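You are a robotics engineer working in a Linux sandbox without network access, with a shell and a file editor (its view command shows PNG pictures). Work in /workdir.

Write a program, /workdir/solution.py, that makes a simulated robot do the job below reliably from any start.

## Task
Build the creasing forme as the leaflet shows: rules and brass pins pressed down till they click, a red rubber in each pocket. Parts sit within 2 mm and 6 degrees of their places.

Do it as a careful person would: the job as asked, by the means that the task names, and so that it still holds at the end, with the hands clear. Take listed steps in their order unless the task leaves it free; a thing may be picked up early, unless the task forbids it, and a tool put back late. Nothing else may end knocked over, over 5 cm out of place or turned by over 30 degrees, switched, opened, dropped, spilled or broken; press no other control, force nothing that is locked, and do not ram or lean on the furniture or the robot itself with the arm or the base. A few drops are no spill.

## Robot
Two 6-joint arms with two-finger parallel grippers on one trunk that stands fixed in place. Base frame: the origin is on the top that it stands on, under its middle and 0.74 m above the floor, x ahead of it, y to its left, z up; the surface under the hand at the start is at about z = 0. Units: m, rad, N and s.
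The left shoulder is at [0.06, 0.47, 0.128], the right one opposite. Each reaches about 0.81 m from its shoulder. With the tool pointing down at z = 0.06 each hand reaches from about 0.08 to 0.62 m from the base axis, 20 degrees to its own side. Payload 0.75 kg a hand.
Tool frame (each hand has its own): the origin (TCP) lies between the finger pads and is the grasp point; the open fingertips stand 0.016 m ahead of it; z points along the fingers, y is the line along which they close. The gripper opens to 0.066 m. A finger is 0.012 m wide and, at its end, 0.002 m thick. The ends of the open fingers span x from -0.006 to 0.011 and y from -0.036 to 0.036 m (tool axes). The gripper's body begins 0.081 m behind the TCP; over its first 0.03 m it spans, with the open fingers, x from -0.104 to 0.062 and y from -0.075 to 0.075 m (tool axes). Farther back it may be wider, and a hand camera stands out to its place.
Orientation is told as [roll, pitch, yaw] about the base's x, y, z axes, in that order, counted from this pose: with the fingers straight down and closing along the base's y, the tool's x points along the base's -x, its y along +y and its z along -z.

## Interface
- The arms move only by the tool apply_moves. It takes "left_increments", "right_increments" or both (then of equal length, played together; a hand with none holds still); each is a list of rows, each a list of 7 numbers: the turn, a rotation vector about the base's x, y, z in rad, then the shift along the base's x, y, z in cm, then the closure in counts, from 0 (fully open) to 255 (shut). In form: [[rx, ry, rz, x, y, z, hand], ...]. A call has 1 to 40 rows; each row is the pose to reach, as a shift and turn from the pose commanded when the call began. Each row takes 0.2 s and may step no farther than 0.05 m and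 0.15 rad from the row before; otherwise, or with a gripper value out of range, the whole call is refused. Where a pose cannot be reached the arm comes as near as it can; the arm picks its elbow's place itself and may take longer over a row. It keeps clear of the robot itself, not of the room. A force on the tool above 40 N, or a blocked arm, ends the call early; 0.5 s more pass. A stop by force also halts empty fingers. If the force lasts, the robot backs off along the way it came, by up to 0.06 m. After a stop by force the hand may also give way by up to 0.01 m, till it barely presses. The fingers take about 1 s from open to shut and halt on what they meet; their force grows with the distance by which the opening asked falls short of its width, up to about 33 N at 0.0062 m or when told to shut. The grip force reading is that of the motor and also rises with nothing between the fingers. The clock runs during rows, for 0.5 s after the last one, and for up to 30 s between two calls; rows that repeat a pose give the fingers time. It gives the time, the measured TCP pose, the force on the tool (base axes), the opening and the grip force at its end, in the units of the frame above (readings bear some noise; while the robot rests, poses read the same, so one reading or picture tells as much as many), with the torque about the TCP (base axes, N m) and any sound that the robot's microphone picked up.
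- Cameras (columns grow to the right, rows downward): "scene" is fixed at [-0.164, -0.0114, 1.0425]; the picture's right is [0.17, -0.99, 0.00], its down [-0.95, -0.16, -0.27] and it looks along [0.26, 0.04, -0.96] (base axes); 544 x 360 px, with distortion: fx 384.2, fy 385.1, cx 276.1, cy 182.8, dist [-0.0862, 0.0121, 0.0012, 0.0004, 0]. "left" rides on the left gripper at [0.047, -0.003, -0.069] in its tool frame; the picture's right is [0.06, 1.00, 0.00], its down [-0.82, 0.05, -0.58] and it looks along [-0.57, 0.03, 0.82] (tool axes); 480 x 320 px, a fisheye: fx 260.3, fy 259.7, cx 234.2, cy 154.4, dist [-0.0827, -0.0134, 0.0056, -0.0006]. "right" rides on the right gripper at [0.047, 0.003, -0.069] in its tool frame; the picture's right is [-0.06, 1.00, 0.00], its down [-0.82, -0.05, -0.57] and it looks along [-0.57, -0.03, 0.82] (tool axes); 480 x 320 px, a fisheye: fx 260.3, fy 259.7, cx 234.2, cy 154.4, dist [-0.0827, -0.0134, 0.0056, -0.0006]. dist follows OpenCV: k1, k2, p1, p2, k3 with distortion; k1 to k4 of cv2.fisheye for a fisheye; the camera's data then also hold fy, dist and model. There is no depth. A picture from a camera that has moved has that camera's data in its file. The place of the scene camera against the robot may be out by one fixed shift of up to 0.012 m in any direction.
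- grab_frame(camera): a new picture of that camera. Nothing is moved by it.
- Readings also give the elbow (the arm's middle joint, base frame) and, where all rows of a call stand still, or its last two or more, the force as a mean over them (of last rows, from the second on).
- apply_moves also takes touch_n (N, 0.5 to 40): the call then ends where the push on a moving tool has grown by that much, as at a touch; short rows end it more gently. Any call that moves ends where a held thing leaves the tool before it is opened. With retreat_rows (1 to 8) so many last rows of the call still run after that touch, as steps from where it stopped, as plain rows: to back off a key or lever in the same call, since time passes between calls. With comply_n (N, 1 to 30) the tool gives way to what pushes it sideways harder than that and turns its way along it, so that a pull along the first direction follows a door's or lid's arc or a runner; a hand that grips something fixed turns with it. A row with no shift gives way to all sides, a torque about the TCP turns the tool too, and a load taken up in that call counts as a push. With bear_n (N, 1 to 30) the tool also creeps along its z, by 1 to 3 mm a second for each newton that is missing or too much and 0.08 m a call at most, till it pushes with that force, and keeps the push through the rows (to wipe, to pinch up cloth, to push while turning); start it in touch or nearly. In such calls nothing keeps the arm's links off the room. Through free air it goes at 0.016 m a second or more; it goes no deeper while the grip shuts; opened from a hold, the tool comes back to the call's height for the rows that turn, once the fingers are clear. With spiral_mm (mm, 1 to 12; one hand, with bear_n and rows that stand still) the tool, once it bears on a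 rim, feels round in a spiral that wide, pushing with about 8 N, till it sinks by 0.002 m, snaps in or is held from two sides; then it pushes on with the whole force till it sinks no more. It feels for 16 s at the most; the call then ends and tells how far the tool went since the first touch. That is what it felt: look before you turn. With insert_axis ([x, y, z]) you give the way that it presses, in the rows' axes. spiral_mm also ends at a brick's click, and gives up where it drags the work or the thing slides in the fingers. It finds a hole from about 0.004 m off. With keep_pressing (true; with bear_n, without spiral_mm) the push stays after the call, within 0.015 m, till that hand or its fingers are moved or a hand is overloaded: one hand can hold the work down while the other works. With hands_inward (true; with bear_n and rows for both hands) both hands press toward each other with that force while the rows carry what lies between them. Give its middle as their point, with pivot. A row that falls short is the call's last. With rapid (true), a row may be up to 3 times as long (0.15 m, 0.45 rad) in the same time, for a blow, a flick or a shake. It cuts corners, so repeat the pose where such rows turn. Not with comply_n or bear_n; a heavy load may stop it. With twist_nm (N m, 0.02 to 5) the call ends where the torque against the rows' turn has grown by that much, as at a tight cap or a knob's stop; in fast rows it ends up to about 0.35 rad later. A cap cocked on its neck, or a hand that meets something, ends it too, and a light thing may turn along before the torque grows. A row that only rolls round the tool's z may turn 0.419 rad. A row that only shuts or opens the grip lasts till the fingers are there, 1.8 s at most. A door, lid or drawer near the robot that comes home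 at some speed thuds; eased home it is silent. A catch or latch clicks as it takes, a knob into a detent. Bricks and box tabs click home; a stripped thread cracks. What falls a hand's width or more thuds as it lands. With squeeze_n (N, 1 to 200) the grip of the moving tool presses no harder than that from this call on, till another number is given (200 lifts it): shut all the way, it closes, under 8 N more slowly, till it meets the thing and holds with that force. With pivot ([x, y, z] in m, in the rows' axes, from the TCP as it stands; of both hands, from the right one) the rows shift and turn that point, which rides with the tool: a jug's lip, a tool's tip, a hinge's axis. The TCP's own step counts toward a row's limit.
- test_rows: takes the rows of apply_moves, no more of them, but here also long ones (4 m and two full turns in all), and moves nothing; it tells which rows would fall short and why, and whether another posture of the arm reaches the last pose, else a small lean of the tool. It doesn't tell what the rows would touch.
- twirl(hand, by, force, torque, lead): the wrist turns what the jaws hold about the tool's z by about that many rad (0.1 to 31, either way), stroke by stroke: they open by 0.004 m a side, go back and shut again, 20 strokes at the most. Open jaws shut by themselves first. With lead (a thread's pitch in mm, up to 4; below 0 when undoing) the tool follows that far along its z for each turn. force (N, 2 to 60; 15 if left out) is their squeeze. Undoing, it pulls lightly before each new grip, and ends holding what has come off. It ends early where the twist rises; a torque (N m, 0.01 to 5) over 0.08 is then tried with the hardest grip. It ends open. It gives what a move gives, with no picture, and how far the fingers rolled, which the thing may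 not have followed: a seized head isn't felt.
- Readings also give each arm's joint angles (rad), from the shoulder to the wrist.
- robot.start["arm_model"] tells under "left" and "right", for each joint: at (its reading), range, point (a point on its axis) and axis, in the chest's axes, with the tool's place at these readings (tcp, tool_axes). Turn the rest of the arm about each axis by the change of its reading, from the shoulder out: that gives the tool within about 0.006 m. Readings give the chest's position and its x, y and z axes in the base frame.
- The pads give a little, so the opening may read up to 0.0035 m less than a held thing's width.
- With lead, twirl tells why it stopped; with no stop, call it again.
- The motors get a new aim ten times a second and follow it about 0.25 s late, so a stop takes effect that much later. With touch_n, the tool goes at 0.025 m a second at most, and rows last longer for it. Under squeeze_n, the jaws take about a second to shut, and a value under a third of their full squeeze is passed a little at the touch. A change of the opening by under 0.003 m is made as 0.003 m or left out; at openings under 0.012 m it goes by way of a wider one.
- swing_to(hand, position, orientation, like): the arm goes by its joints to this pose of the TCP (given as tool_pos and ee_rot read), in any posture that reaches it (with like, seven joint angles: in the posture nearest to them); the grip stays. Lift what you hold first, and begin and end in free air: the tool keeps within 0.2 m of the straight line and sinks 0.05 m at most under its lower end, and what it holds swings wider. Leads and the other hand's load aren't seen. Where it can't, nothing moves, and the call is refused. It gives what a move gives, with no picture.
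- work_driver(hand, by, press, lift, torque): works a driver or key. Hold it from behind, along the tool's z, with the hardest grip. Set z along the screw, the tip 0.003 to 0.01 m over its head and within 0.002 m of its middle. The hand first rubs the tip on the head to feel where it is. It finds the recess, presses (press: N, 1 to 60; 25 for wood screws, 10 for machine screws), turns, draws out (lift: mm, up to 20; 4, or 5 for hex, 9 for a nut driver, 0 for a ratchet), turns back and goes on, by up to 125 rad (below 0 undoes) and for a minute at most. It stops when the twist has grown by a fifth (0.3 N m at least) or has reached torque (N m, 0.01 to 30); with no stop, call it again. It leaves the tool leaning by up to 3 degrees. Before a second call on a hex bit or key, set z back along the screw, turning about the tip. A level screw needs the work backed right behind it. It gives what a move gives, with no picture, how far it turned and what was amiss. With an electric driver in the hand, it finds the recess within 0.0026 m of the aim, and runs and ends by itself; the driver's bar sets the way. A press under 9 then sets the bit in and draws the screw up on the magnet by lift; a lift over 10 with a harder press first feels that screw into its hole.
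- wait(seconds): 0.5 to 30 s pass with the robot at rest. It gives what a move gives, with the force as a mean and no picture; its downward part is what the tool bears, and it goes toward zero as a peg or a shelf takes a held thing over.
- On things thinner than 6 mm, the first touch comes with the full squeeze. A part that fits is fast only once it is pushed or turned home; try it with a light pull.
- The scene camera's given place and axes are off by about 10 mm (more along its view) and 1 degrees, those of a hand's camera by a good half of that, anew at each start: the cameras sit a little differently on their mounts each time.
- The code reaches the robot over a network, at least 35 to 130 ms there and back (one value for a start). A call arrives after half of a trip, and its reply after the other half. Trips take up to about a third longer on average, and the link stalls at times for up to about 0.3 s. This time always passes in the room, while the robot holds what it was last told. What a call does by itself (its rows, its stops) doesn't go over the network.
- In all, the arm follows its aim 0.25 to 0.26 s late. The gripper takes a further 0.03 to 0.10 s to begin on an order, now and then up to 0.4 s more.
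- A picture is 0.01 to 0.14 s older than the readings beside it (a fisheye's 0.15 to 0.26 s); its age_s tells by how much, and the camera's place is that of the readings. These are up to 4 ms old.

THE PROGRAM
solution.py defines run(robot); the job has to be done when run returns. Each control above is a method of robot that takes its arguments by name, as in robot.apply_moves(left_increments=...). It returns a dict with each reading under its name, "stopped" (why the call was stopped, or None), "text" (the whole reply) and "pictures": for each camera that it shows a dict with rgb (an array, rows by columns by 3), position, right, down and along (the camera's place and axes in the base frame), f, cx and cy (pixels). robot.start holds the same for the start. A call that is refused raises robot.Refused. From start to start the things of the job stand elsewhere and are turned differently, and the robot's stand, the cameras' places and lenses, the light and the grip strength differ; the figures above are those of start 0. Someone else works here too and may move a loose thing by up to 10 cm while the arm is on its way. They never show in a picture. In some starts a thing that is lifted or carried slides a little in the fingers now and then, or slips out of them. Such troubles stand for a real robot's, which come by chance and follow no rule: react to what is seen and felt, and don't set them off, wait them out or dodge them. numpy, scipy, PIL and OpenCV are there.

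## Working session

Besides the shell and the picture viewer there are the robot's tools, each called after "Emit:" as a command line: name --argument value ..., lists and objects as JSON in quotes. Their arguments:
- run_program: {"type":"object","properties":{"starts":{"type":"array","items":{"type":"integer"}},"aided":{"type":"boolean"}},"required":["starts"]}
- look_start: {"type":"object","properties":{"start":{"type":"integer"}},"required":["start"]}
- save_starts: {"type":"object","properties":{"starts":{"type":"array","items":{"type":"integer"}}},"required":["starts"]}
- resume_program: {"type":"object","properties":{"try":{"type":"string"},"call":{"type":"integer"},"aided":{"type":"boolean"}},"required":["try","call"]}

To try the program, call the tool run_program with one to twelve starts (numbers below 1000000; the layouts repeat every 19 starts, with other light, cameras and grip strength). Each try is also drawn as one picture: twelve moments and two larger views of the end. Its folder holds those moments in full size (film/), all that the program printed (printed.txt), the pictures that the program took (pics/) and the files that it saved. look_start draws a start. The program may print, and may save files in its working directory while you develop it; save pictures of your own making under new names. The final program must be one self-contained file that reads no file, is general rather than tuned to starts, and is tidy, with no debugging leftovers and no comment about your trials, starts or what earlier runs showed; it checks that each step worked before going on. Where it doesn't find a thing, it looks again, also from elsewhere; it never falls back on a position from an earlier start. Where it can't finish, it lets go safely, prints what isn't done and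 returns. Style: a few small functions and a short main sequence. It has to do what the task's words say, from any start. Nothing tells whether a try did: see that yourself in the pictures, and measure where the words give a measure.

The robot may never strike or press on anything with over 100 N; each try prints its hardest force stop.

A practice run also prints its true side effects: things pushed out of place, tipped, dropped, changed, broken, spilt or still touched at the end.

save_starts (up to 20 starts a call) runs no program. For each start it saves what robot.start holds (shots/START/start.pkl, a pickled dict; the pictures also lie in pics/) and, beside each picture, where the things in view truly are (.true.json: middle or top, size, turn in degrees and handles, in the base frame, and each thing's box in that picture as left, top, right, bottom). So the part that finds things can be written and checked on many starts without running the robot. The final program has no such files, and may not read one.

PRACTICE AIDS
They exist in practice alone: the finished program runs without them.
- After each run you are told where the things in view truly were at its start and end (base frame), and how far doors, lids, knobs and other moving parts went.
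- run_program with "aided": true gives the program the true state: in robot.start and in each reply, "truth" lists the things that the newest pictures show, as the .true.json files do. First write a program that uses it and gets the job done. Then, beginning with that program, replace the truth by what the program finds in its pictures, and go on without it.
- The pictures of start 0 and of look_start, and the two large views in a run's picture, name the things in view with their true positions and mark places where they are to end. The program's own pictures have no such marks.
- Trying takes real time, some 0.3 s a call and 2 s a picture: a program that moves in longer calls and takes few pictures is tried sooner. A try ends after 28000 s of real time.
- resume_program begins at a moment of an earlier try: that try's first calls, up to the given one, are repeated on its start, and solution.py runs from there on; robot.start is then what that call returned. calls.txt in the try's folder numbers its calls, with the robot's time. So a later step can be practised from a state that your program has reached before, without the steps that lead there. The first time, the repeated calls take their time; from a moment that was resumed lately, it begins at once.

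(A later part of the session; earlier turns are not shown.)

Emit:
run_program --starts '[951,953,955,958,959,960,962,963,964,965,966,967]' --aided true

```text
start 951: the program ran to its end; ended at 1262 s after 1146 calls; force stops 0; side effects: none; picture: runs/044_start951/film.png
truly, at the start (base frame, m): ejection rubber middle [0.032, -0.115, 0.009], turned -63.0 degrees; ejection rubber middle [0.002, -0.272, 0.009], turned -66.0 degrees; ejection rubber middle [0.073, -0.222, 0.009], turned -53.0 degrees; ejection rubber middle [0.061, -0.329, 0.009], turned -67.0 degrees; long creasing rule middle [0.202, 0.383, 0.022], turned -54.0 degrees; long creasing rule middle [0.223, 0.354, 0.022], turned -54.0 degrees; long creasing rule middle [0.244, 0.325, 0.022], turned -54.0 degrees; long creasing rule middle [0.266, 0.296, 0.022], turned -54.0 degrees; medium creasing rule middle [0.176, -0.31, 0.022], turned -68.0 degrees; medium creasing rule middle [0.209, -0.297, 0.022], turned -68.0 degrees; medium creasing rule middle [0.242, -0.283, 0.022], turned -68.0 degrees; medium creasing rule middle [0.276, -0.27, 0.022], turned -68.0 degrees; short creasing rule middle [0.204, -0.379, 0.022], turned -68.0 degrees; short creasing rule middle [0.237, -0.365, 0.022], turned -68.0 degrees; short creasing rule middle [0.27, -0.352, 0.022], turned -68.0 degrees; short creasing rule middle [0.304, -0.338, 0.022], turned -68.0 degrees
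truly, at the end (base frame, m): ejection rubber middle [0.175, 0.08, 0.021], turned -90.0 degrees; ejection rubber middle [0.175, -0.02, 0.021], turned -90.0 degrees; ejection rubber middle [0.175, 0.03, 0.021], turned -90.0 degrees; ejection rubber middle [0.175, -0.07, 0.021], turned -90.0 degrees; long creasing rule middle [0.175, 0.11, 0.017], turned -90.0 degrees; long creasing rule middle [0.175, -0.05, 0.017], turned -90.0 degrees; long creasing rule middle [0.175, 0.01, 0.017], turned -90.0 degrees; long creasing rule middle [0.175, 0.05, 0.017], turned -90.0 degrees; medium creasing rule middle [0.09, -0.02, 0.017], turned -90.0 degrees; medium creasing rule middle [0.26, 0.08, 0.017], turned -90.0 degrees; medium creasing rule middle [0.222, 0.08, 0.017], turned -90.0 degrees; medium creasing rule middle [0.128, -0.02, 0.017], turned -90.0 degrees; short creasing rule middle [0.222, 0.03, 0.017], turned -90.0 degrees; short creasing rule middle [0.222, -0.07, 0.017], turned -90.0 degrees; short creasing rule middle [0.128, -0.07, 0.017], turned -90.0 degrees; short creasing rule middle [0.128, 0.03, 0.017], turned -91.0 degrees

start 953: the program ran to its end; ended at 1638 s after 1460 calls; force stops 0; side effects: none; picture: runs/044_start953/film.png
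truly, at the start (base frame, m): ejection rubber middle [0.346, 0.154, 0.009], turned 109.0 degrees; ejection rubber middle [0.243, 0.319, 0.009], turned 96.0 degrees; ejection rubber middle [0.293, 0.278, 0.009], turned 122.0 degrees; ejection rubber middle [0.185, 0.473, 0.009], turned 59.0 degrees; long creasing rule middle [0.105, -0.283, 0.022], turned 58.0 degrees; long creasing rule middle [0.125, -0.252, 0.022], turned 58.0 degrees; long creasing rule middle [0.144, -0.222, 0.022], turned 58.0 degrees; long creasing rule middle [0.163, -0.192, 0.022], turned 58.0 degrees; medium creasing rule middle [0.095, 0.236, 0.022], turned 85.0 degrees; medium creasing rule middle [0.059, 0.239, 0.022], turned 85.0 degrees; medium creasing rule middle [0.023, 0.243, 0.022], turned 85.0 degrees; medium creasing rule middle [-0.013, 0.246, 0.022], turned 85.0 degrees; short creasing rule middle [0.101, 0.31, 0.022], turned 85.0 degrees; short creasing rule middle [0.066, 0.313, 0.022], turned 85.0 degrees; short creasing rule middle [0.03, 0.316, 0.022], turned 85.0 degrees; short creasing rule middle [-0.006, 0.32, 0.022], turned 85.0 degrees
truly, at the end (base frame, m): ejection rubber middle [0.175, -0.03, 0.021], turned 90.0 degrees; ejection rubber middle [0.175, 0.07, 0.021], turned 89.0 degrees; ejection rubber middle [0.175, 0.02, 0.021], turned 90.0 degrees; ejection rubber middle [0.175, 0.12, 0.021], turned 90.0 degrees; long creasing rule middle [0.175, 0.1, 0.017], turned -90.0 degrees; long creasing rule middle [0.175, 0.04, 0.017], turned -90.0 degrees; long creasing rule middle [0.175, 0.0, 0.017], turned -90.0 degrees; long creasing rule middle [0.175, -0.06, 0.017], turned -90.0 degrees; medium creasing rule middle [0.09, -0.03, 0.017], turned 90.0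 degrees; medium creasing rule middle [0.26, 0.07, 0.017], turned 90.0 degrees; medium creasing rule middle [0.222, 0.07, 0.017], turned 90.0 degrees; medium creasing rule middle [0.128, -0.03, 0.017], turned 90.0 degrees; short creasing rule middle [0.222, 0.02, 0.017], turned 90.0 degrees; brass lay pin middle [0.211, -0.023, 0.022], turned -15.0 degrees; brass lay pin middle [0.157, 0.159, 0.017], turned 21.0 degrees; tea tube middle [0.27, -0.761, 0.027], turned 88.0 degrees

start 955: the program ran to its end; ended at 1610 s after 1528 calls; force stops 0; side effects: none; picture: runs/044_start955/film.png
truly, at the start (base frame, m): ejection rubber middle [0.562, 0.158, 0.009], turned 129.0 degrees; ejection rubber middle [0.562, 0.217, 0.009], turned 102.0 degrees; ejection rubber middle [0.598, 0.274, 0.009], turned 126.0 degrees; ejection rubber middle [0.541, 0.373, 0.009], turned 103.0 degrees; long creasing rule middle [0.36, -0.373, 0.022], turned 72.0 degrees; long creasing rule middle [0.371, -0.338, 0.022], turned 72.0 degrees; long creasing rule middle [0.382, -0.304, 0.022], turned 72.0 degrees; long creasing rule middle [0.393, -0.27, 0.022], turned 72.0 degrees; medium creasing rule middle [0.455, 0.27, 0.022], turned 89.0 degrees; medium creasing rule middle [0.419, 0.27, 0.022], turned 89.0 degrees; medium creasing rule middle [0.383, 0.271, 0.022], turned 89.0 degrees; medium creasing rule middle [0.347, 0.272, 0.022], turned 89.0 degrees; short creasing rule middle [0.457, 0.344, 0.022], turned 89.0 degrees; short creasing rule middle [0.421, 0.344, 0.022], turned 89.0 degrees; short creasing rule middle [0.385, 0.345, 0.022], turned 89.0 degrees; short creasing rule middle [0.349, 0.346, 0.022], turned 89.0 degrees
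truly, at the end (base frame, m): ejection rubber middle [0.425, -0.08, 0.021], turned 90.0 degrees; ejection rubber middle [0.425, 0.02, 0.021], turned 90.0 degrees; ejection rubber middle [0.425, 0.07, 0.021], turned 90.0 degrees; ejection rubber middle [0.425, -0.03, 0.021], turned 90.0 degrees; long creasing rule middle [0.425, 0.05, 0.017], turned -90.0 degrees; long creasing rule middle [0.425, -0.01, 0.017], turned -90.0 degrees; long creasing rule middle [0.425, -0.05, 0.017], turned 90.0 degrees; long creasing rule middle [0.425, -0.11, 0.017], turned 90.0 degrees; medium creasing rule middle [0.378, -0.08, 0.017], turned 90.0 degrees; medium creasing rule middle [0.472, 0.02, 0.017], turned 90.0 degrees; medium creasing rule middle [0.51, 0.02, 0.017], turned -90.0 degrees; medium creasing rule middle [0.34, -0.08, 0.017], turned 90.0 degrees; short creasing rule middle [0.378, -0.03, 0.017], turned 90.0 degrees; short creasing rule middle [0.378, 0.07, 0.017], turned 90.0 degrees; short creasing rule middle [0.472, 0.07, 0.017], turned 90.0 degrees; short creasing rule middle [0.472, -0.03, 0.017], turned 90.0 degrees

start 958: the program ran to its end; ended at 1311 s after 1241 calls; force stops 0; side effects: none; picture: runs/044_start958/film.png
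truly, at the start (base frame, m): ejection rubber middle [-0.002, -0.167, 0.009], turned -61.0 degrees; ejection rubber middle [0.017, -0.253, 0.009], turned -126.0 degrees; ejection rubber middle [0.003, -0.297, 0.009], turned -104.0 degrees; ejection rubber middle [0.124, -0.249, 0.009], turned -115.0 degrees; long creasing rule middle [0.203, 0.369, 0.022], turned -64.0 degrees; long creasing rule middle [0.218, 0.336, 0.022], turned -64.0 degrees; long creasing rule middle [0.234, 0.304, 0.022], turned -64.0 degrees; long creasing rule middle [0.249, 0.271, 0.022], turned -64.0 degrees; medium creasing rule middle [0.235, -0.243, 0.022], turned -121.0 degrees; medium creasing rule middle [0.266, -0.262, 0.022], turned -121.0 degrees; medium creasing rule middle [0.297, -0.28, 0.022], turned -121.0 degrees; medium creasing rule middle [0.328, -0.298, 0.022], turned -121.0 degrees; short creasing rule middle [0.197, -0.307, 0.022], turned -121.0 degrees; short creasing rule middle [0.228, -0.325, 0.022], turned -121.0 degrees; short creasing rule middle [0.259, -0.344, 0.022], turned -121.0 degrees; short creasing rule middle [0.29, -0.362, 0.022], turned -121.0 degrees
truly, at the end (base frame, m): ejection rubber middle [0.175, 0.03, 0.021], turned -90.0 degrees; ejection rubber middle [0.175, -0.02, 0.021], turned 91.0 degrees; ejection rubber middle [0.175, -0.07, 0.021], turned 90.0 degrees; ejection rubber middle [0.175, 0.08, 0.021], turned -90.0 degrees; long creasing rule middle [0.175, 0.11, 0.017], turned -90.0 degrees; long creasing rule middle [0.175, -0.05, 0.017], turned -90.0 degrees; long creasing rule middle [0.175, 0.01, 0.017], turned -90.0 degrees; long creasing rule middle [0.175, 0.05, 0.017], turned -90.0 degrees; medium creasing rule middle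 [0.26, 0.08, 0.017], turned -90.0 degrees; medium creasing rule middle [0.222, 0.08, 0.017], turned -90.0 degrees; medium creasing rule middle [0.128, -0.02, 0.017], turned -90.0 degrees; medium creasing rule middle [0.09, -0.02, 0.017], turned -90.0 degrees; short creasing rule middle [0.222, -0.07, 0.017], turned -90.0 degrees; short creasing rule middle [0.128, 0.03, 0.017], turned -90.0 degrees; short creasing rule middle [0.128, -0.07, 0.017], turned -90.0 degrees; short creasing rule middle [0.222, 0.03, 0.017], turned -90.0 degrees

start 959: the program ran to its end; ended at 932 s after 696 calls; force stops 0; side effects: none; picture: runs/044_start959/film.png
truly, at the start (base frame, m): ejection rubber middle [0.01, -0.209, 0.009], turned -45.0 degrees; ejection rubber middle [0.002, -0.273, 0.009], turned -115.0 degrees; ejection rubber middle [0.082, -0.282, 0.009], turned -68.0 degrees; ejection rubber middle [0.067, -0.353, 0.009], turned -113.0 degrees; long creasing rule middle [0.29, 0.354, 0.022], turned -116.0 degrees; long creasing rule middle [0.275, 0.322, 0.022], turned -116.0 degrees; long creasing rule middle [0.259, 0.289, 0.022], turned -116.0 degrees; long creasing rule middle [0.244, 0.257, 0.022], turned -116.0 degrees; medium creasing rule middle [0.154, -0.224, 0.022], turned -98.0 degrees; medium creasing rule middle [0.19, -0.229, 0.022], turned -98.0 degrees; medium creasing rule middle [0.226, -0.234, 0.022], turned -98.0 degrees; medium creasing rule middle [0.261, -0.239, 0.022], turned -98.0 degrees; short creasing rule middle [0.144, -0.297, 0.022], turned -98.0 degrees; short creasing rule middle [0.18, -0.302, 0.022], turned -98.0 degrees; short creasing rule middle [0.216, -0.307, 0.022], turned -98.0 degrees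; short creasing rule middle [0.251, -0.312, 0.022], turned -98.0 degrees
truly, at the end (base frame, m): ejection rubber middle [0.01, -0.209, 0.009], turned -45.0 degrees; ejection rubber middle [0.002, -0.273, 0.009], turned -115.0 degrees; ejection rubber middle [0.082, -0.282, 0.009], turned -68.0 degrees; ejection rubber middle [0.067, -0.353, 0.009], turned -113.0 degrees; long creasing rule middle [0.175, -0.05, 0.017], turned -90.0 degrees; long creasing rule middle [0.175, 0.01, 0.017], turned -90.0 degrees; long creasing rule middle [0.175, 0.05, 0.017], turned -90.0 degrees; long creasing rule middle [0.175, 0.11, 0.017], turned -90.0 degrees; medium creasing rule middle [0.26, 0.08, 0.017], turned -90.0 degrees; medium creasing rule middle [0.222, 0.08, 0.017], turned -90.0 degrees; medium creasing rule middle [0.09, -0.02, 0.017], turned -90.0 degrees; medium creasing rule middle [0.258, -0.238, 0.022], turned -97.0 degrees; short creasing rule middle [0.142, -0.297, 0.022], turned -97.0 degrees; short creasing rule middle [0.178, -0.302, 0.022], turned -97.0 degrees; short creasing rule middle [0.214, -0.307, 0.022], turned -97.0 degrees; short creasing rule middle [0.25, -0.311, 0.022], turned -97.0 degrees

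start 960: the program ran to its end; ended at 1453 s after 1356 calls; force stops 1, the hardest at 40 N; side effects: none; picture: runs/044_start960/film.png
truly, at the start (base frame, m): ejection rubber middle [0.01, -0.221, 0.009], turned -114.0 degrees; ejection rubber middle [0.142, -0.185, 0.009], turned -132.0 degrees; ejection rubber middle [0.043, -0.31, 0.009], turned -79.0 degrees; ejection rubber middle [0.122, -0.261, 0.009], turned -100.0 degrees; long creasing rule middle [0.218, 0.372, 0.022], turned -72.0 degrees; long creasing rule middle [0.229, 0.338, 0.022], turned -72.0 degrees; long creasing rule middle [0.24, 0.303, 0.022], turned -72.0 degrees; long creasing rule middle [0.251, 0.269, 0.022], turned -72.0 degrees; medium creasing rule middle [0.243, -0.26, 0.022], turned -100.0 degrees; medium creasing rule middle [0.279, -0.266, 0.022], turned -100.0 degrees; medium creasing rule middle [0.314, -0.272, 0.022], turned -100.0 degrees; medium creasing rule middle [0.35, -0.278, 0.022], turned -100.0 degrees; short creasing rule middle [0.231, -0.332, 0.022], turned -100.0 degrees; short creasing rule middle [0.266, -0.339, 0.022], turned -100.0 degrees; short creasing rule middle [0.302, -0.345, 0.022], turned -100.0 degrees; short creasing rule middle [0.337, -0.351, 0.022], turned -100.0 degrees
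truly, at the end (base frame, m): ejection rubber middle [0.175, -0.02, 0.021], turned 91.0 degrees; ejection rubber middle [0.175, 0.08, 0.021], turned -90.0 degrees; ejection rubber middle [0.175, -0.07, 0.021], turned -90.0 degrees; ejection rubber middle [0.175, 0.03, 0.021], turned -90.0 degrees; long creasing rule middle [0.175, -0.05, 0.017], turned -90.0 degrees; long creasing rule middle [0.175, 0.01, 0.017], turned -90.0 degrees; long creasing rule middle [0.175, 0.05, 0.017], turned -90.0 degrees; long creasing rule middle [0.175, 0.11, 0.017], turned -90.0 degrees; medium creasing rule middle [0.26, 0.08, 0.017], turned -90.0 degrees; medium creasing rule middle [0.222, 0.08, 0.017], turned -90.0 degrees; medium creasing rule middle [0.09, -0.02, 0.017], turned -90.0 degrees; medium creasing rule middle [0.128, -0.02, 0.017], turned 90.0 degrees; short creasing rule middle [0.128, 0.03, 0.017], turned -90.0 degrees; short creasing rule middle [0.128, -0.07, 0.017], turned -90.0 degrees; short creasing rule middle [0.222, -0.07, 0.017], turned -90.0 degrees; short creasing rule middle [0.222, 0.03, 0.017], turned -90.0 degrees

start 962: the program ran to its end; ended at 1558 s after 1418 calls; force stops 0; side effects: none; picture: runs/044_start962/film.png
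truly, at the start (base frame, m): ejection rubber middle [0.163, 0.119, 0.009], turned 95.0 degrees; ejection rubber middle [0.346, 0.098, 0.009], turned 52.0 degrees; ejection rubber middle [0.252, 0.139, 0.009], turned 140.0 degrees; ejection rubber middle [0.318, 0.321, 0.009], turned 100.0 degrees; long creasing rule middle [0.206, -0.371, 0.022], turned 98.0 degrees; long creasing rule middle [0.201, -0.335, 0.022], turned 98.0 degrees; long creasing rule middle [0.196, -0.3, 0.022], turned 98.0 degrees; long creasing rule middle [0.191, -0.264, 0.022], turned 98.0 degrees; medium creasing rule middle [0.194, 0.255, 0.022], turned 108.0 degrees; medium creasing rule middle [0.16, 0.244, 0.022], turned 108.0 degrees; medium creasing rule middle [0.126, 0.233, 0.022], turned 108.0 degrees; medium creasing rule middle [0.091, 0.222, 0.022], turned 108.0 degrees; short creasing rule middle [0.172, 0.326, 0.022], turned 108.0 degrees; short creasing rule middle [0.138, 0.315, 0.022], turned 108.0 degrees; short creasing rule middle [0.103, 0.304, 0.022], turned 108.0 degrees; short creasing rule middle [0.069, 0.293, 0.022], turned 108.0 degrees
truly, at the end (base frame, m): ejection rubber middle [0.175, -0.13, 0.021], turned 90.0 degrees; ejection rubber middle [0.175, -0.03, 0.021], turned 90.0 degrees; ejection rubber middle [0.175, -0.08, 0.021], turned -90.0 degrees; ejection rubber middle [0.175, 0.02, 0.021], turned 89.0 degrees; long creasing rule middle [0.175, -0.16, 0.017], turned 90.0 degrees; long creasing rule middle [0.175, 0.0, 0.017], turned 90.0 degrees; long creasing rule middle [0.175, -0.06, 0.017], turned 90.0 degrees; long creasing rule middle [0.175, -0.1, 0.017], turned 90.0 degrees; medium creasing rule middle [0.128, -0.13, 0.017], turned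 90.0 degrees; medium creasing rule middle [0.222, -0.03, 0.017], turned 90.0 degrees; medium creasing rule middle [0.26, -0.03, 0.017], turned 90.0 degrees; medium creasing rule middle [0.09, -0.13, 0.017], turned 90.0 degrees; short creasing rule middle [0.222, -0.08, 0.017], turned 90.0 degrees; short creasing rule middle [0.222, 0.02, 0.017], turned 90.0 degrees; brass lay pin middle [0.263, -0.145, 0.017], turned 120.0 degrees; brass lay pin middle [0.263, 0.04, 0.018], turned 119.0 degrees

start 963: the program ran to its end; ended at 1503 s after 1507 calls; force stops 0; side effects: none; picture: runs/044_start963/film.png
truly, at the start (base frame, m): ejection rubber middle [0.317, 0.09, 0.009], turned 63.0 degrees; ejection rubber middle [0.257, 0.16, 0.009], turned 99.0 degrees; ejection rubber middle [0.345, 0.254, 0.009], turned 75.0 degrees; ejection rubber middle [0.274, 0.218, 0.009], turned 123.0 degrees; long creasing rule middle [0.199, -0.356, 0.022], turned 59.0 degrees; long creasing rule middle [0.218, -0.325, 0.022], turned 59.0 degrees; long creasing rule middle [0.236, -0.294, 0.022], turned 59.0 degrees; long creasing rule middle [0.255, -0.263, 0.022], turned 59.0 degrees; medium creasing rule middle [0.16, 0.164, 0.022], turned 97.0 degrees; medium creasing rule middle [0.124, 0.16, 0.022], turned 97.0 degrees; medium creasing rule middle [0.088, 0.156, 0.022], turned 97.0 degrees; medium creasing rule middle [0.053, 0.151, 0.022], turned 97.0 degrees; short creasing rule middle [0.151, 0.238, 0.022], turned 97.0 degrees; short creasing rule middle [0.115, 0.234, 0.022], turned 97.0 degrees; short creasing rule middle [0.079, 0.229, 0.022], turned 97.0 degrees; short creasing rule middle [0.044, 0.225, 0.022], turned 97.0 degrees
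truly, at the end (base frame, m): ejection rubber middle [0.175, -0.13, 0.021], turned 90.0 degrees; ejection rubber middle [0.175, -0.08, 0.021], turned 90.0 degrees; ejection rubber middle [0.175, 0.02, 0.021], turned 90.0 degrees; ejection rubber middle [0.175, -0.03, 0.021], turned 90.0 degrees; long creasing rule middle [0.175, -0.16, 0.017], turned 90.0 degrees; long creasing rule middle [0.175, 0.0, 0.017], turned 90.0 degrees; long creasing rule middle [0.175, -0.06, 0.017], turned 90.0 degrees; long creasing rule middle [0.175, -0.1, 0.017], turned 90.0 degrees; medium creasing rule middle [0.09, -0.13, 0.017], turned 90.0 degrees; medium creasing rule middle [0.26, -0.03, 0.017], turned 90.0 degrees; medium creasing rule middle [0.222, -0.03, 0.017], turned 90.0 degrees; medium creasing rule middle [0.128, -0.13, 0.017], turned 90.0 degrees; short creasing rule middle [0.128, 0.02, 0.017], turned 90.0 degrees; short creasing rule middle [0.128, -0.08, 0.017], turned 90.0 degrees; short creasing rule middle [0.222, -0.08, 0.017], turned 90.0 degrees; short creasing rule middle [0.222, 0.02, 0.017], turned 90.0 degrees

start 964: the program ran to its end; ended at 1485 s after 1401 calls; force stops 0; side effects: none; picture: runs/044_start964/film.png
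truly, at the start (base frame, m): ejection rubber middle [0.335, 0.089, 0.009], turned 85.0 degrees; ejection rubber middle [0.34, 0.205, 0.009], turned 66.0 degrees; ejection rubber middle [0.356, 0.281, 0.009], turned 132.0 degrees; ejection rubber middle [0.283, 0.215, 0.009], turned 59.0 degrees; long creasing rule middle [0.256, -0.403, 0.022], turned 87.0 degrees; long creasing rule middle [0.258, -0.367, 0.022], turned 87.0 degrees; long creasing rule middle [0.26, -0.331, 0.022], turned 87.0 degrees; long creasing rule middle [0.262, -0.295, 0.022], turned 87.0 degrees; medium creasing rule middle [0.185, 0.166, 0.022], turned 69.0 degrees; medium creasing rule middle [0.151, 0.179, 0.022], turned 69.0 degrees; medium creasing rule middle [0.117, 0.192, 0.022], turned 69.0 degrees; medium creasing rule middle [0.084, 0.204, 0.022], turned 69.0 degrees; short creasing rule middle [0.211, 0.236, 0.022], turned 69.0 degrees; short creasing rule middle [0.177, 0.248, 0.022], turned 69.0 degrees; short creasing rule middle [0.143, 0.261, 0.022], turned 69.0 degrees; short creasing rule middle [0.11, 0.274, 0.022], turned 69.0 degrees
truly, at the end (base frame, m): ejection rubber middle [0.175, -0.13, 0.021], turned 90.0 degrees; ejection rubber middle [0.175, -0.03, 0.021], turned 90.0 degrees; ejection rubber middle [0.175, 0.02, 0.021], turned 90.0 degrees; ejection rubber middle [0.175, -0.08, 0.021], turned 91.0 degrees; long creasing rule middle [0.175, 0.0, 0.017], turned 90.0 degrees; long creasing rule middle [0.175, -0.06, 0.017], turned 90.0 degrees; long creasing rule middle [0.175, -0.1, 0.017], turned 90.0 degrees; long creasing rule middle [0.175, -0.16, 0.017], turned 90.0 degrees; medium creasing rule middle [0.26, -0.03, 0.017], turned 90.0 degrees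; medium creasing rule middle [0.128, -0.13, 0.017], turned 90.0 degrees; medium creasing rule middle [0.09, -0.13, 0.017], turned 90.0 degrees; medium creasing rule middle [0.222, -0.03, 0.017], turned 90.0 degrees; short creasing rule middle [0.128, 0.02, 0.017], turned 90.0 degrees; short creasing rule middle [0.128, -0.08, 0.017], turned 90.0 degrees; short creasing rule middle [0.222, -0.08, 0.017], turned 90.0 degrees; short creasing rule middle [0.222, 0.02, 0.017], turned 90.0 degrees

start 965: the program ran to its end; ended at 1278 s after 1136 calls; force stops 0; side effects: none; picture: runs/044_start965/film.png
truly, at the start (base frame, m): ejection rubber middle [0.082, -0.154, 0.009], turned -43.0 degrees; ejection rubber middle [0.044, -0.208, 0.009], turned -118.0 degrees; ejection rubber middle [0.042, -0.247, 0.009], turned -93.0 degrees; ejection rubber middle [0.126, -0.305, 0.009], turned -96.0 degrees; long creasing rule middle [0.307, 0.283, 0.022], turned -94.0 degrees; long creasing rule middle [0.305, 0.247, 0.022], turned -94.0 degrees; long creasing rule middle [0.302, 0.211, 0.022], turned -94.0 degrees; long creasing rule middle [0.299, 0.175, 0.022], turned -94.0 degrees; medium creasing rule middle [0.206, -0.204, 0.022], turned -78.0 degrees; medium creasing rule middle [0.241, -0.196, 0.022], turned -78.0 degrees; medium creasing rule middle [0.276, -0.189, 0.022], turned -78.0 degrees; medium creasing rule middle [0.311, -0.182, 0.022], turned -78.0 degrees; short creasing rule middle [0.221, -0.276, 0.022], turned -78.0 degrees; short creasing rule middle [0.256, -0.269, 0.022], turned -78.0 degrees; short creasing rule middle [0.291, -0.262, 0.022], turned -78.0 degrees; short creasing rule middle [0.326, -0.254, 0.022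], turned -78.0 degrees
truly, at the end (base frame, m): ejection rubber middle [0.175, -0.07, 0.021], turned -90.0 degrees; ejection rubber middle [0.175, -0.02, 0.021], turned 90.0 degrees; ejection rubber middle [0.175, 0.03, 0.021], turned 90.0 degrees; ejection rubber middle [0.175, 0.08, 0.021], turned -90.0 degrees; long creasing rule middle [0.175, 0.11, 0.017], turned 90.0 degrees; long creasing rule middle [0.175, 0.05, 0.017], turned 90.0 degrees; long creasing rule middle [0.175, 0.01, 0.017], turned 90.0 degrees; long creasing rule middle [0.175, -0.05, 0.017], turned 90.0 degrees; medium creasing rule middle [0.09, -0.02, 0.017], turned -90.0 degrees; medium creasing rule middle [0.26, 0.08, 0.017], turned -90.0 degrees; medium creasing rule middle [0.222, 0.08, 0.017], turned -90.0 degrees; medium creasing rule middle [0.128, -0.02, 0.017], turned -90.0 degrees; short creasing rule middle [0.222, 0.03, 0.017], turned -90.0 degrees; short creasing rule middle [0.222, -0.07, 0.017], turned -90.0 degrees; short creasing rule middle [0.128, -0.07, 0.017], turned -90.0 degrees; short creasing rule middle [0.128, 0.03, 0.017], turned -90.0 degrees

start 966: the program ran to its end; ended at 1589 s after 1438 calls; force stops 0; side effects: none; picture: runs/044_start966/film.png
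truly, at the start (base frame, m): ejection rubber middle [0.025, -0.092, 0.009], turned -86.0 degrees; ejection rubber middle [0.144, -0.305, 0.009], turned -129.0 degrees; ejection rubber middle [0.069, -0.227, 0.009], turned -96.0 degrees; ejection rubber middle [0.016, -0.252, 0.009], turned -101.0 degrees; long creasing rule middle [0.261, 0.37, 0.022], turned -54.0 degrees; long creasing rule middle [0.282, 0.341, 0.022], turned -54.0 degrees; long creasing rule middle [0.304, 0.312, 0.022], turned -54.0 degrees; long creasing rule middle [0.325, 0.283, 0.022], turned -54.0 degrees; medium creasing rule middle [0.215, -0.224, 0.022], turned -89.0 degrees; medium creasing rule middle [0.251, -0.224, 0.022], turned -89.0 degrees; medium creasing rule middle [0.287, -0.223, 0.022], turned -89.0 degrees; medium creasing rule middle [0.323, -0.223, 0.022], turned -89.0 degrees; short creasing rule middle [0.216, -0.298, 0.022], turned -89.0 degrees; short creasing rule middle [0.252, -0.298, 0.022], turned -89.0 degrees; short creasing rule middle [0.288, -0.297, 0.022], turned -89.0 degrees; short creasing rule middle [0.324, -0.297, 0.022], turned -89.0 degrees
truly, at the end (base frame, m): ejection rubber middle [0.175, -0.02, 0.021], turned -90.0 degrees; ejection rubber middle [0.175, 0.03, 0.021], turned 89.0 degrees; ejection rubber middle [0.175, -0.07, 0.021], turned 90.0 degrees; long creasing rule middle [0.175, -0.05, 0.017], turned -90.0 degrees; long creasing rule middle [0.175, 0.01, 0.017], turned -90.0 degrees; long creasing rule middle [0.175, 0.05, 0.017], turned -90.0 degrees; long creasing rule middle [0.175, 0.11, 0.017], turned 90.0 degrees; medium creasing rule middle [0.26, 0.08, 0.017], turned -90.0 degrees; medium creasing rule middle [0.09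, -0.02, 0.017], turned -90.0 degrees; medium creasing rule middle [0.222, 0.08, 0.017], turned -90.0 degrees; medium creasing rule middle [0.128, -0.02, 0.017], turned -90.0 degrees; short creasing rule middle [0.222, -0.07, 0.017], turned -90.0 degrees; short creasing rule middle [0.128, 0.03, 0.017], turned -90.0 degrees; short creasing rule middle [0.128, -0.07, 0.017], turned -90.0 degrees; short creasing rule middle [0.222, 0.03, 0.017], turned 89.0 degrees; brass lay pin middle [0.087, -0.09, 0.017], turned -138.0 degrees

start 967: the program ran to its end; ended at 1673 s after 1589 calls; force stops 0; side effects: none; picture: runs/044_start967/film.png
truly, at the start (base frame, m): ejection rubber middle [0.022, -0.178, 0.009], turned -93.0 degrees; ejection rubber middle [-0.001, -0.224, 0.009], turned -92.0 degrees; ejection rubber middle [0.041, -0.32, 0.009], turned -92.0 degrees; ejection rubber middle [0.127, -0.348, 0.009], turned -127.0 degrees; long creasing rule middle [0.116, 0.317, 0.022], turned -99.0 degrees; long creasing rule middle [0.111, 0.281, 0.022], turned -99.0 degrees; long creasing rule middle [0.105, 0.245, 0.022], turned -99.0 degrees; long creasing rule middle [0.1, 0.21, 0.022], turned -99.0 degrees; medium creasing rule middle [0.207, -0.252, 0.022], turned -63.0 degrees; medium creasing rule middle [0.239, -0.236, 0.022], turned -63.0 degrees; medium creasing rule middle [0.271, -0.219, 0.022], turned -63.0 degrees; medium creasing rule middle [0.303, -0.203, 0.022], turned -63.0 degrees; short creasing rule middle [0.24, -0.318, 0.022], turned -63.0 degrees; short creasing rule middle [0.272, -0.302, 0.022], turned -63.0 degrees; short creasing rule middle [0.304, -0.286, 0.022], turned -63.0 degrees; short creasing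 rule middle [0.336, -0.269, 0.022], turned -63.0 degrees
truly, at the end (base frame, m): ejection rubber middle [0.175, -0.02, 0.021], turned 90.0 degrees; ejection rubber middle [0.175, -0.07, 0.021], turned 90.0 degrees; ejection rubber middle [0.175, 0.03, 0.021], turned -90.0 degrees; ejection rubber middle [0.175, 0.08, 0.021], turned 90.0 degrees; long creasing rule middle [0.175, 0.05, 0.017], turned -90.0 degrees; long creasing rule middle [0.175, -0.05, 0.017], turned -90.0 degrees; long creasing rule middle [0.175, 0.11, 0.017], turned -90.0 degrees; long creasing rule middle [0.175, 0.01, 0.017], turned -90.0 degrees; medium creasing rule middle [0.09, -0.02, 0.017], turned -90.0 degrees; medium creasing rule middle [0.26, 0.08, 0.017], turned -90.0 degrees; medium creasing rule middle [0.222, 0.08, 0.017], turned -90.0 degrees; medium creasing rule middle [0.128, -0.02, 0.017], turned -90.0 degrees; short creasing rule middle [0.128, -0.07, 0.017], turned -90.0 degrees; short creasing rule middle [0.222, 0.03, 0.017], turned -90.0 degrees; short creasing rule middle [0.222, -0.07, 0.017], turned -90.0 degrees; brass lay pin middle [0.087, 0.095, 0.016], turned -44.0 degrees
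```

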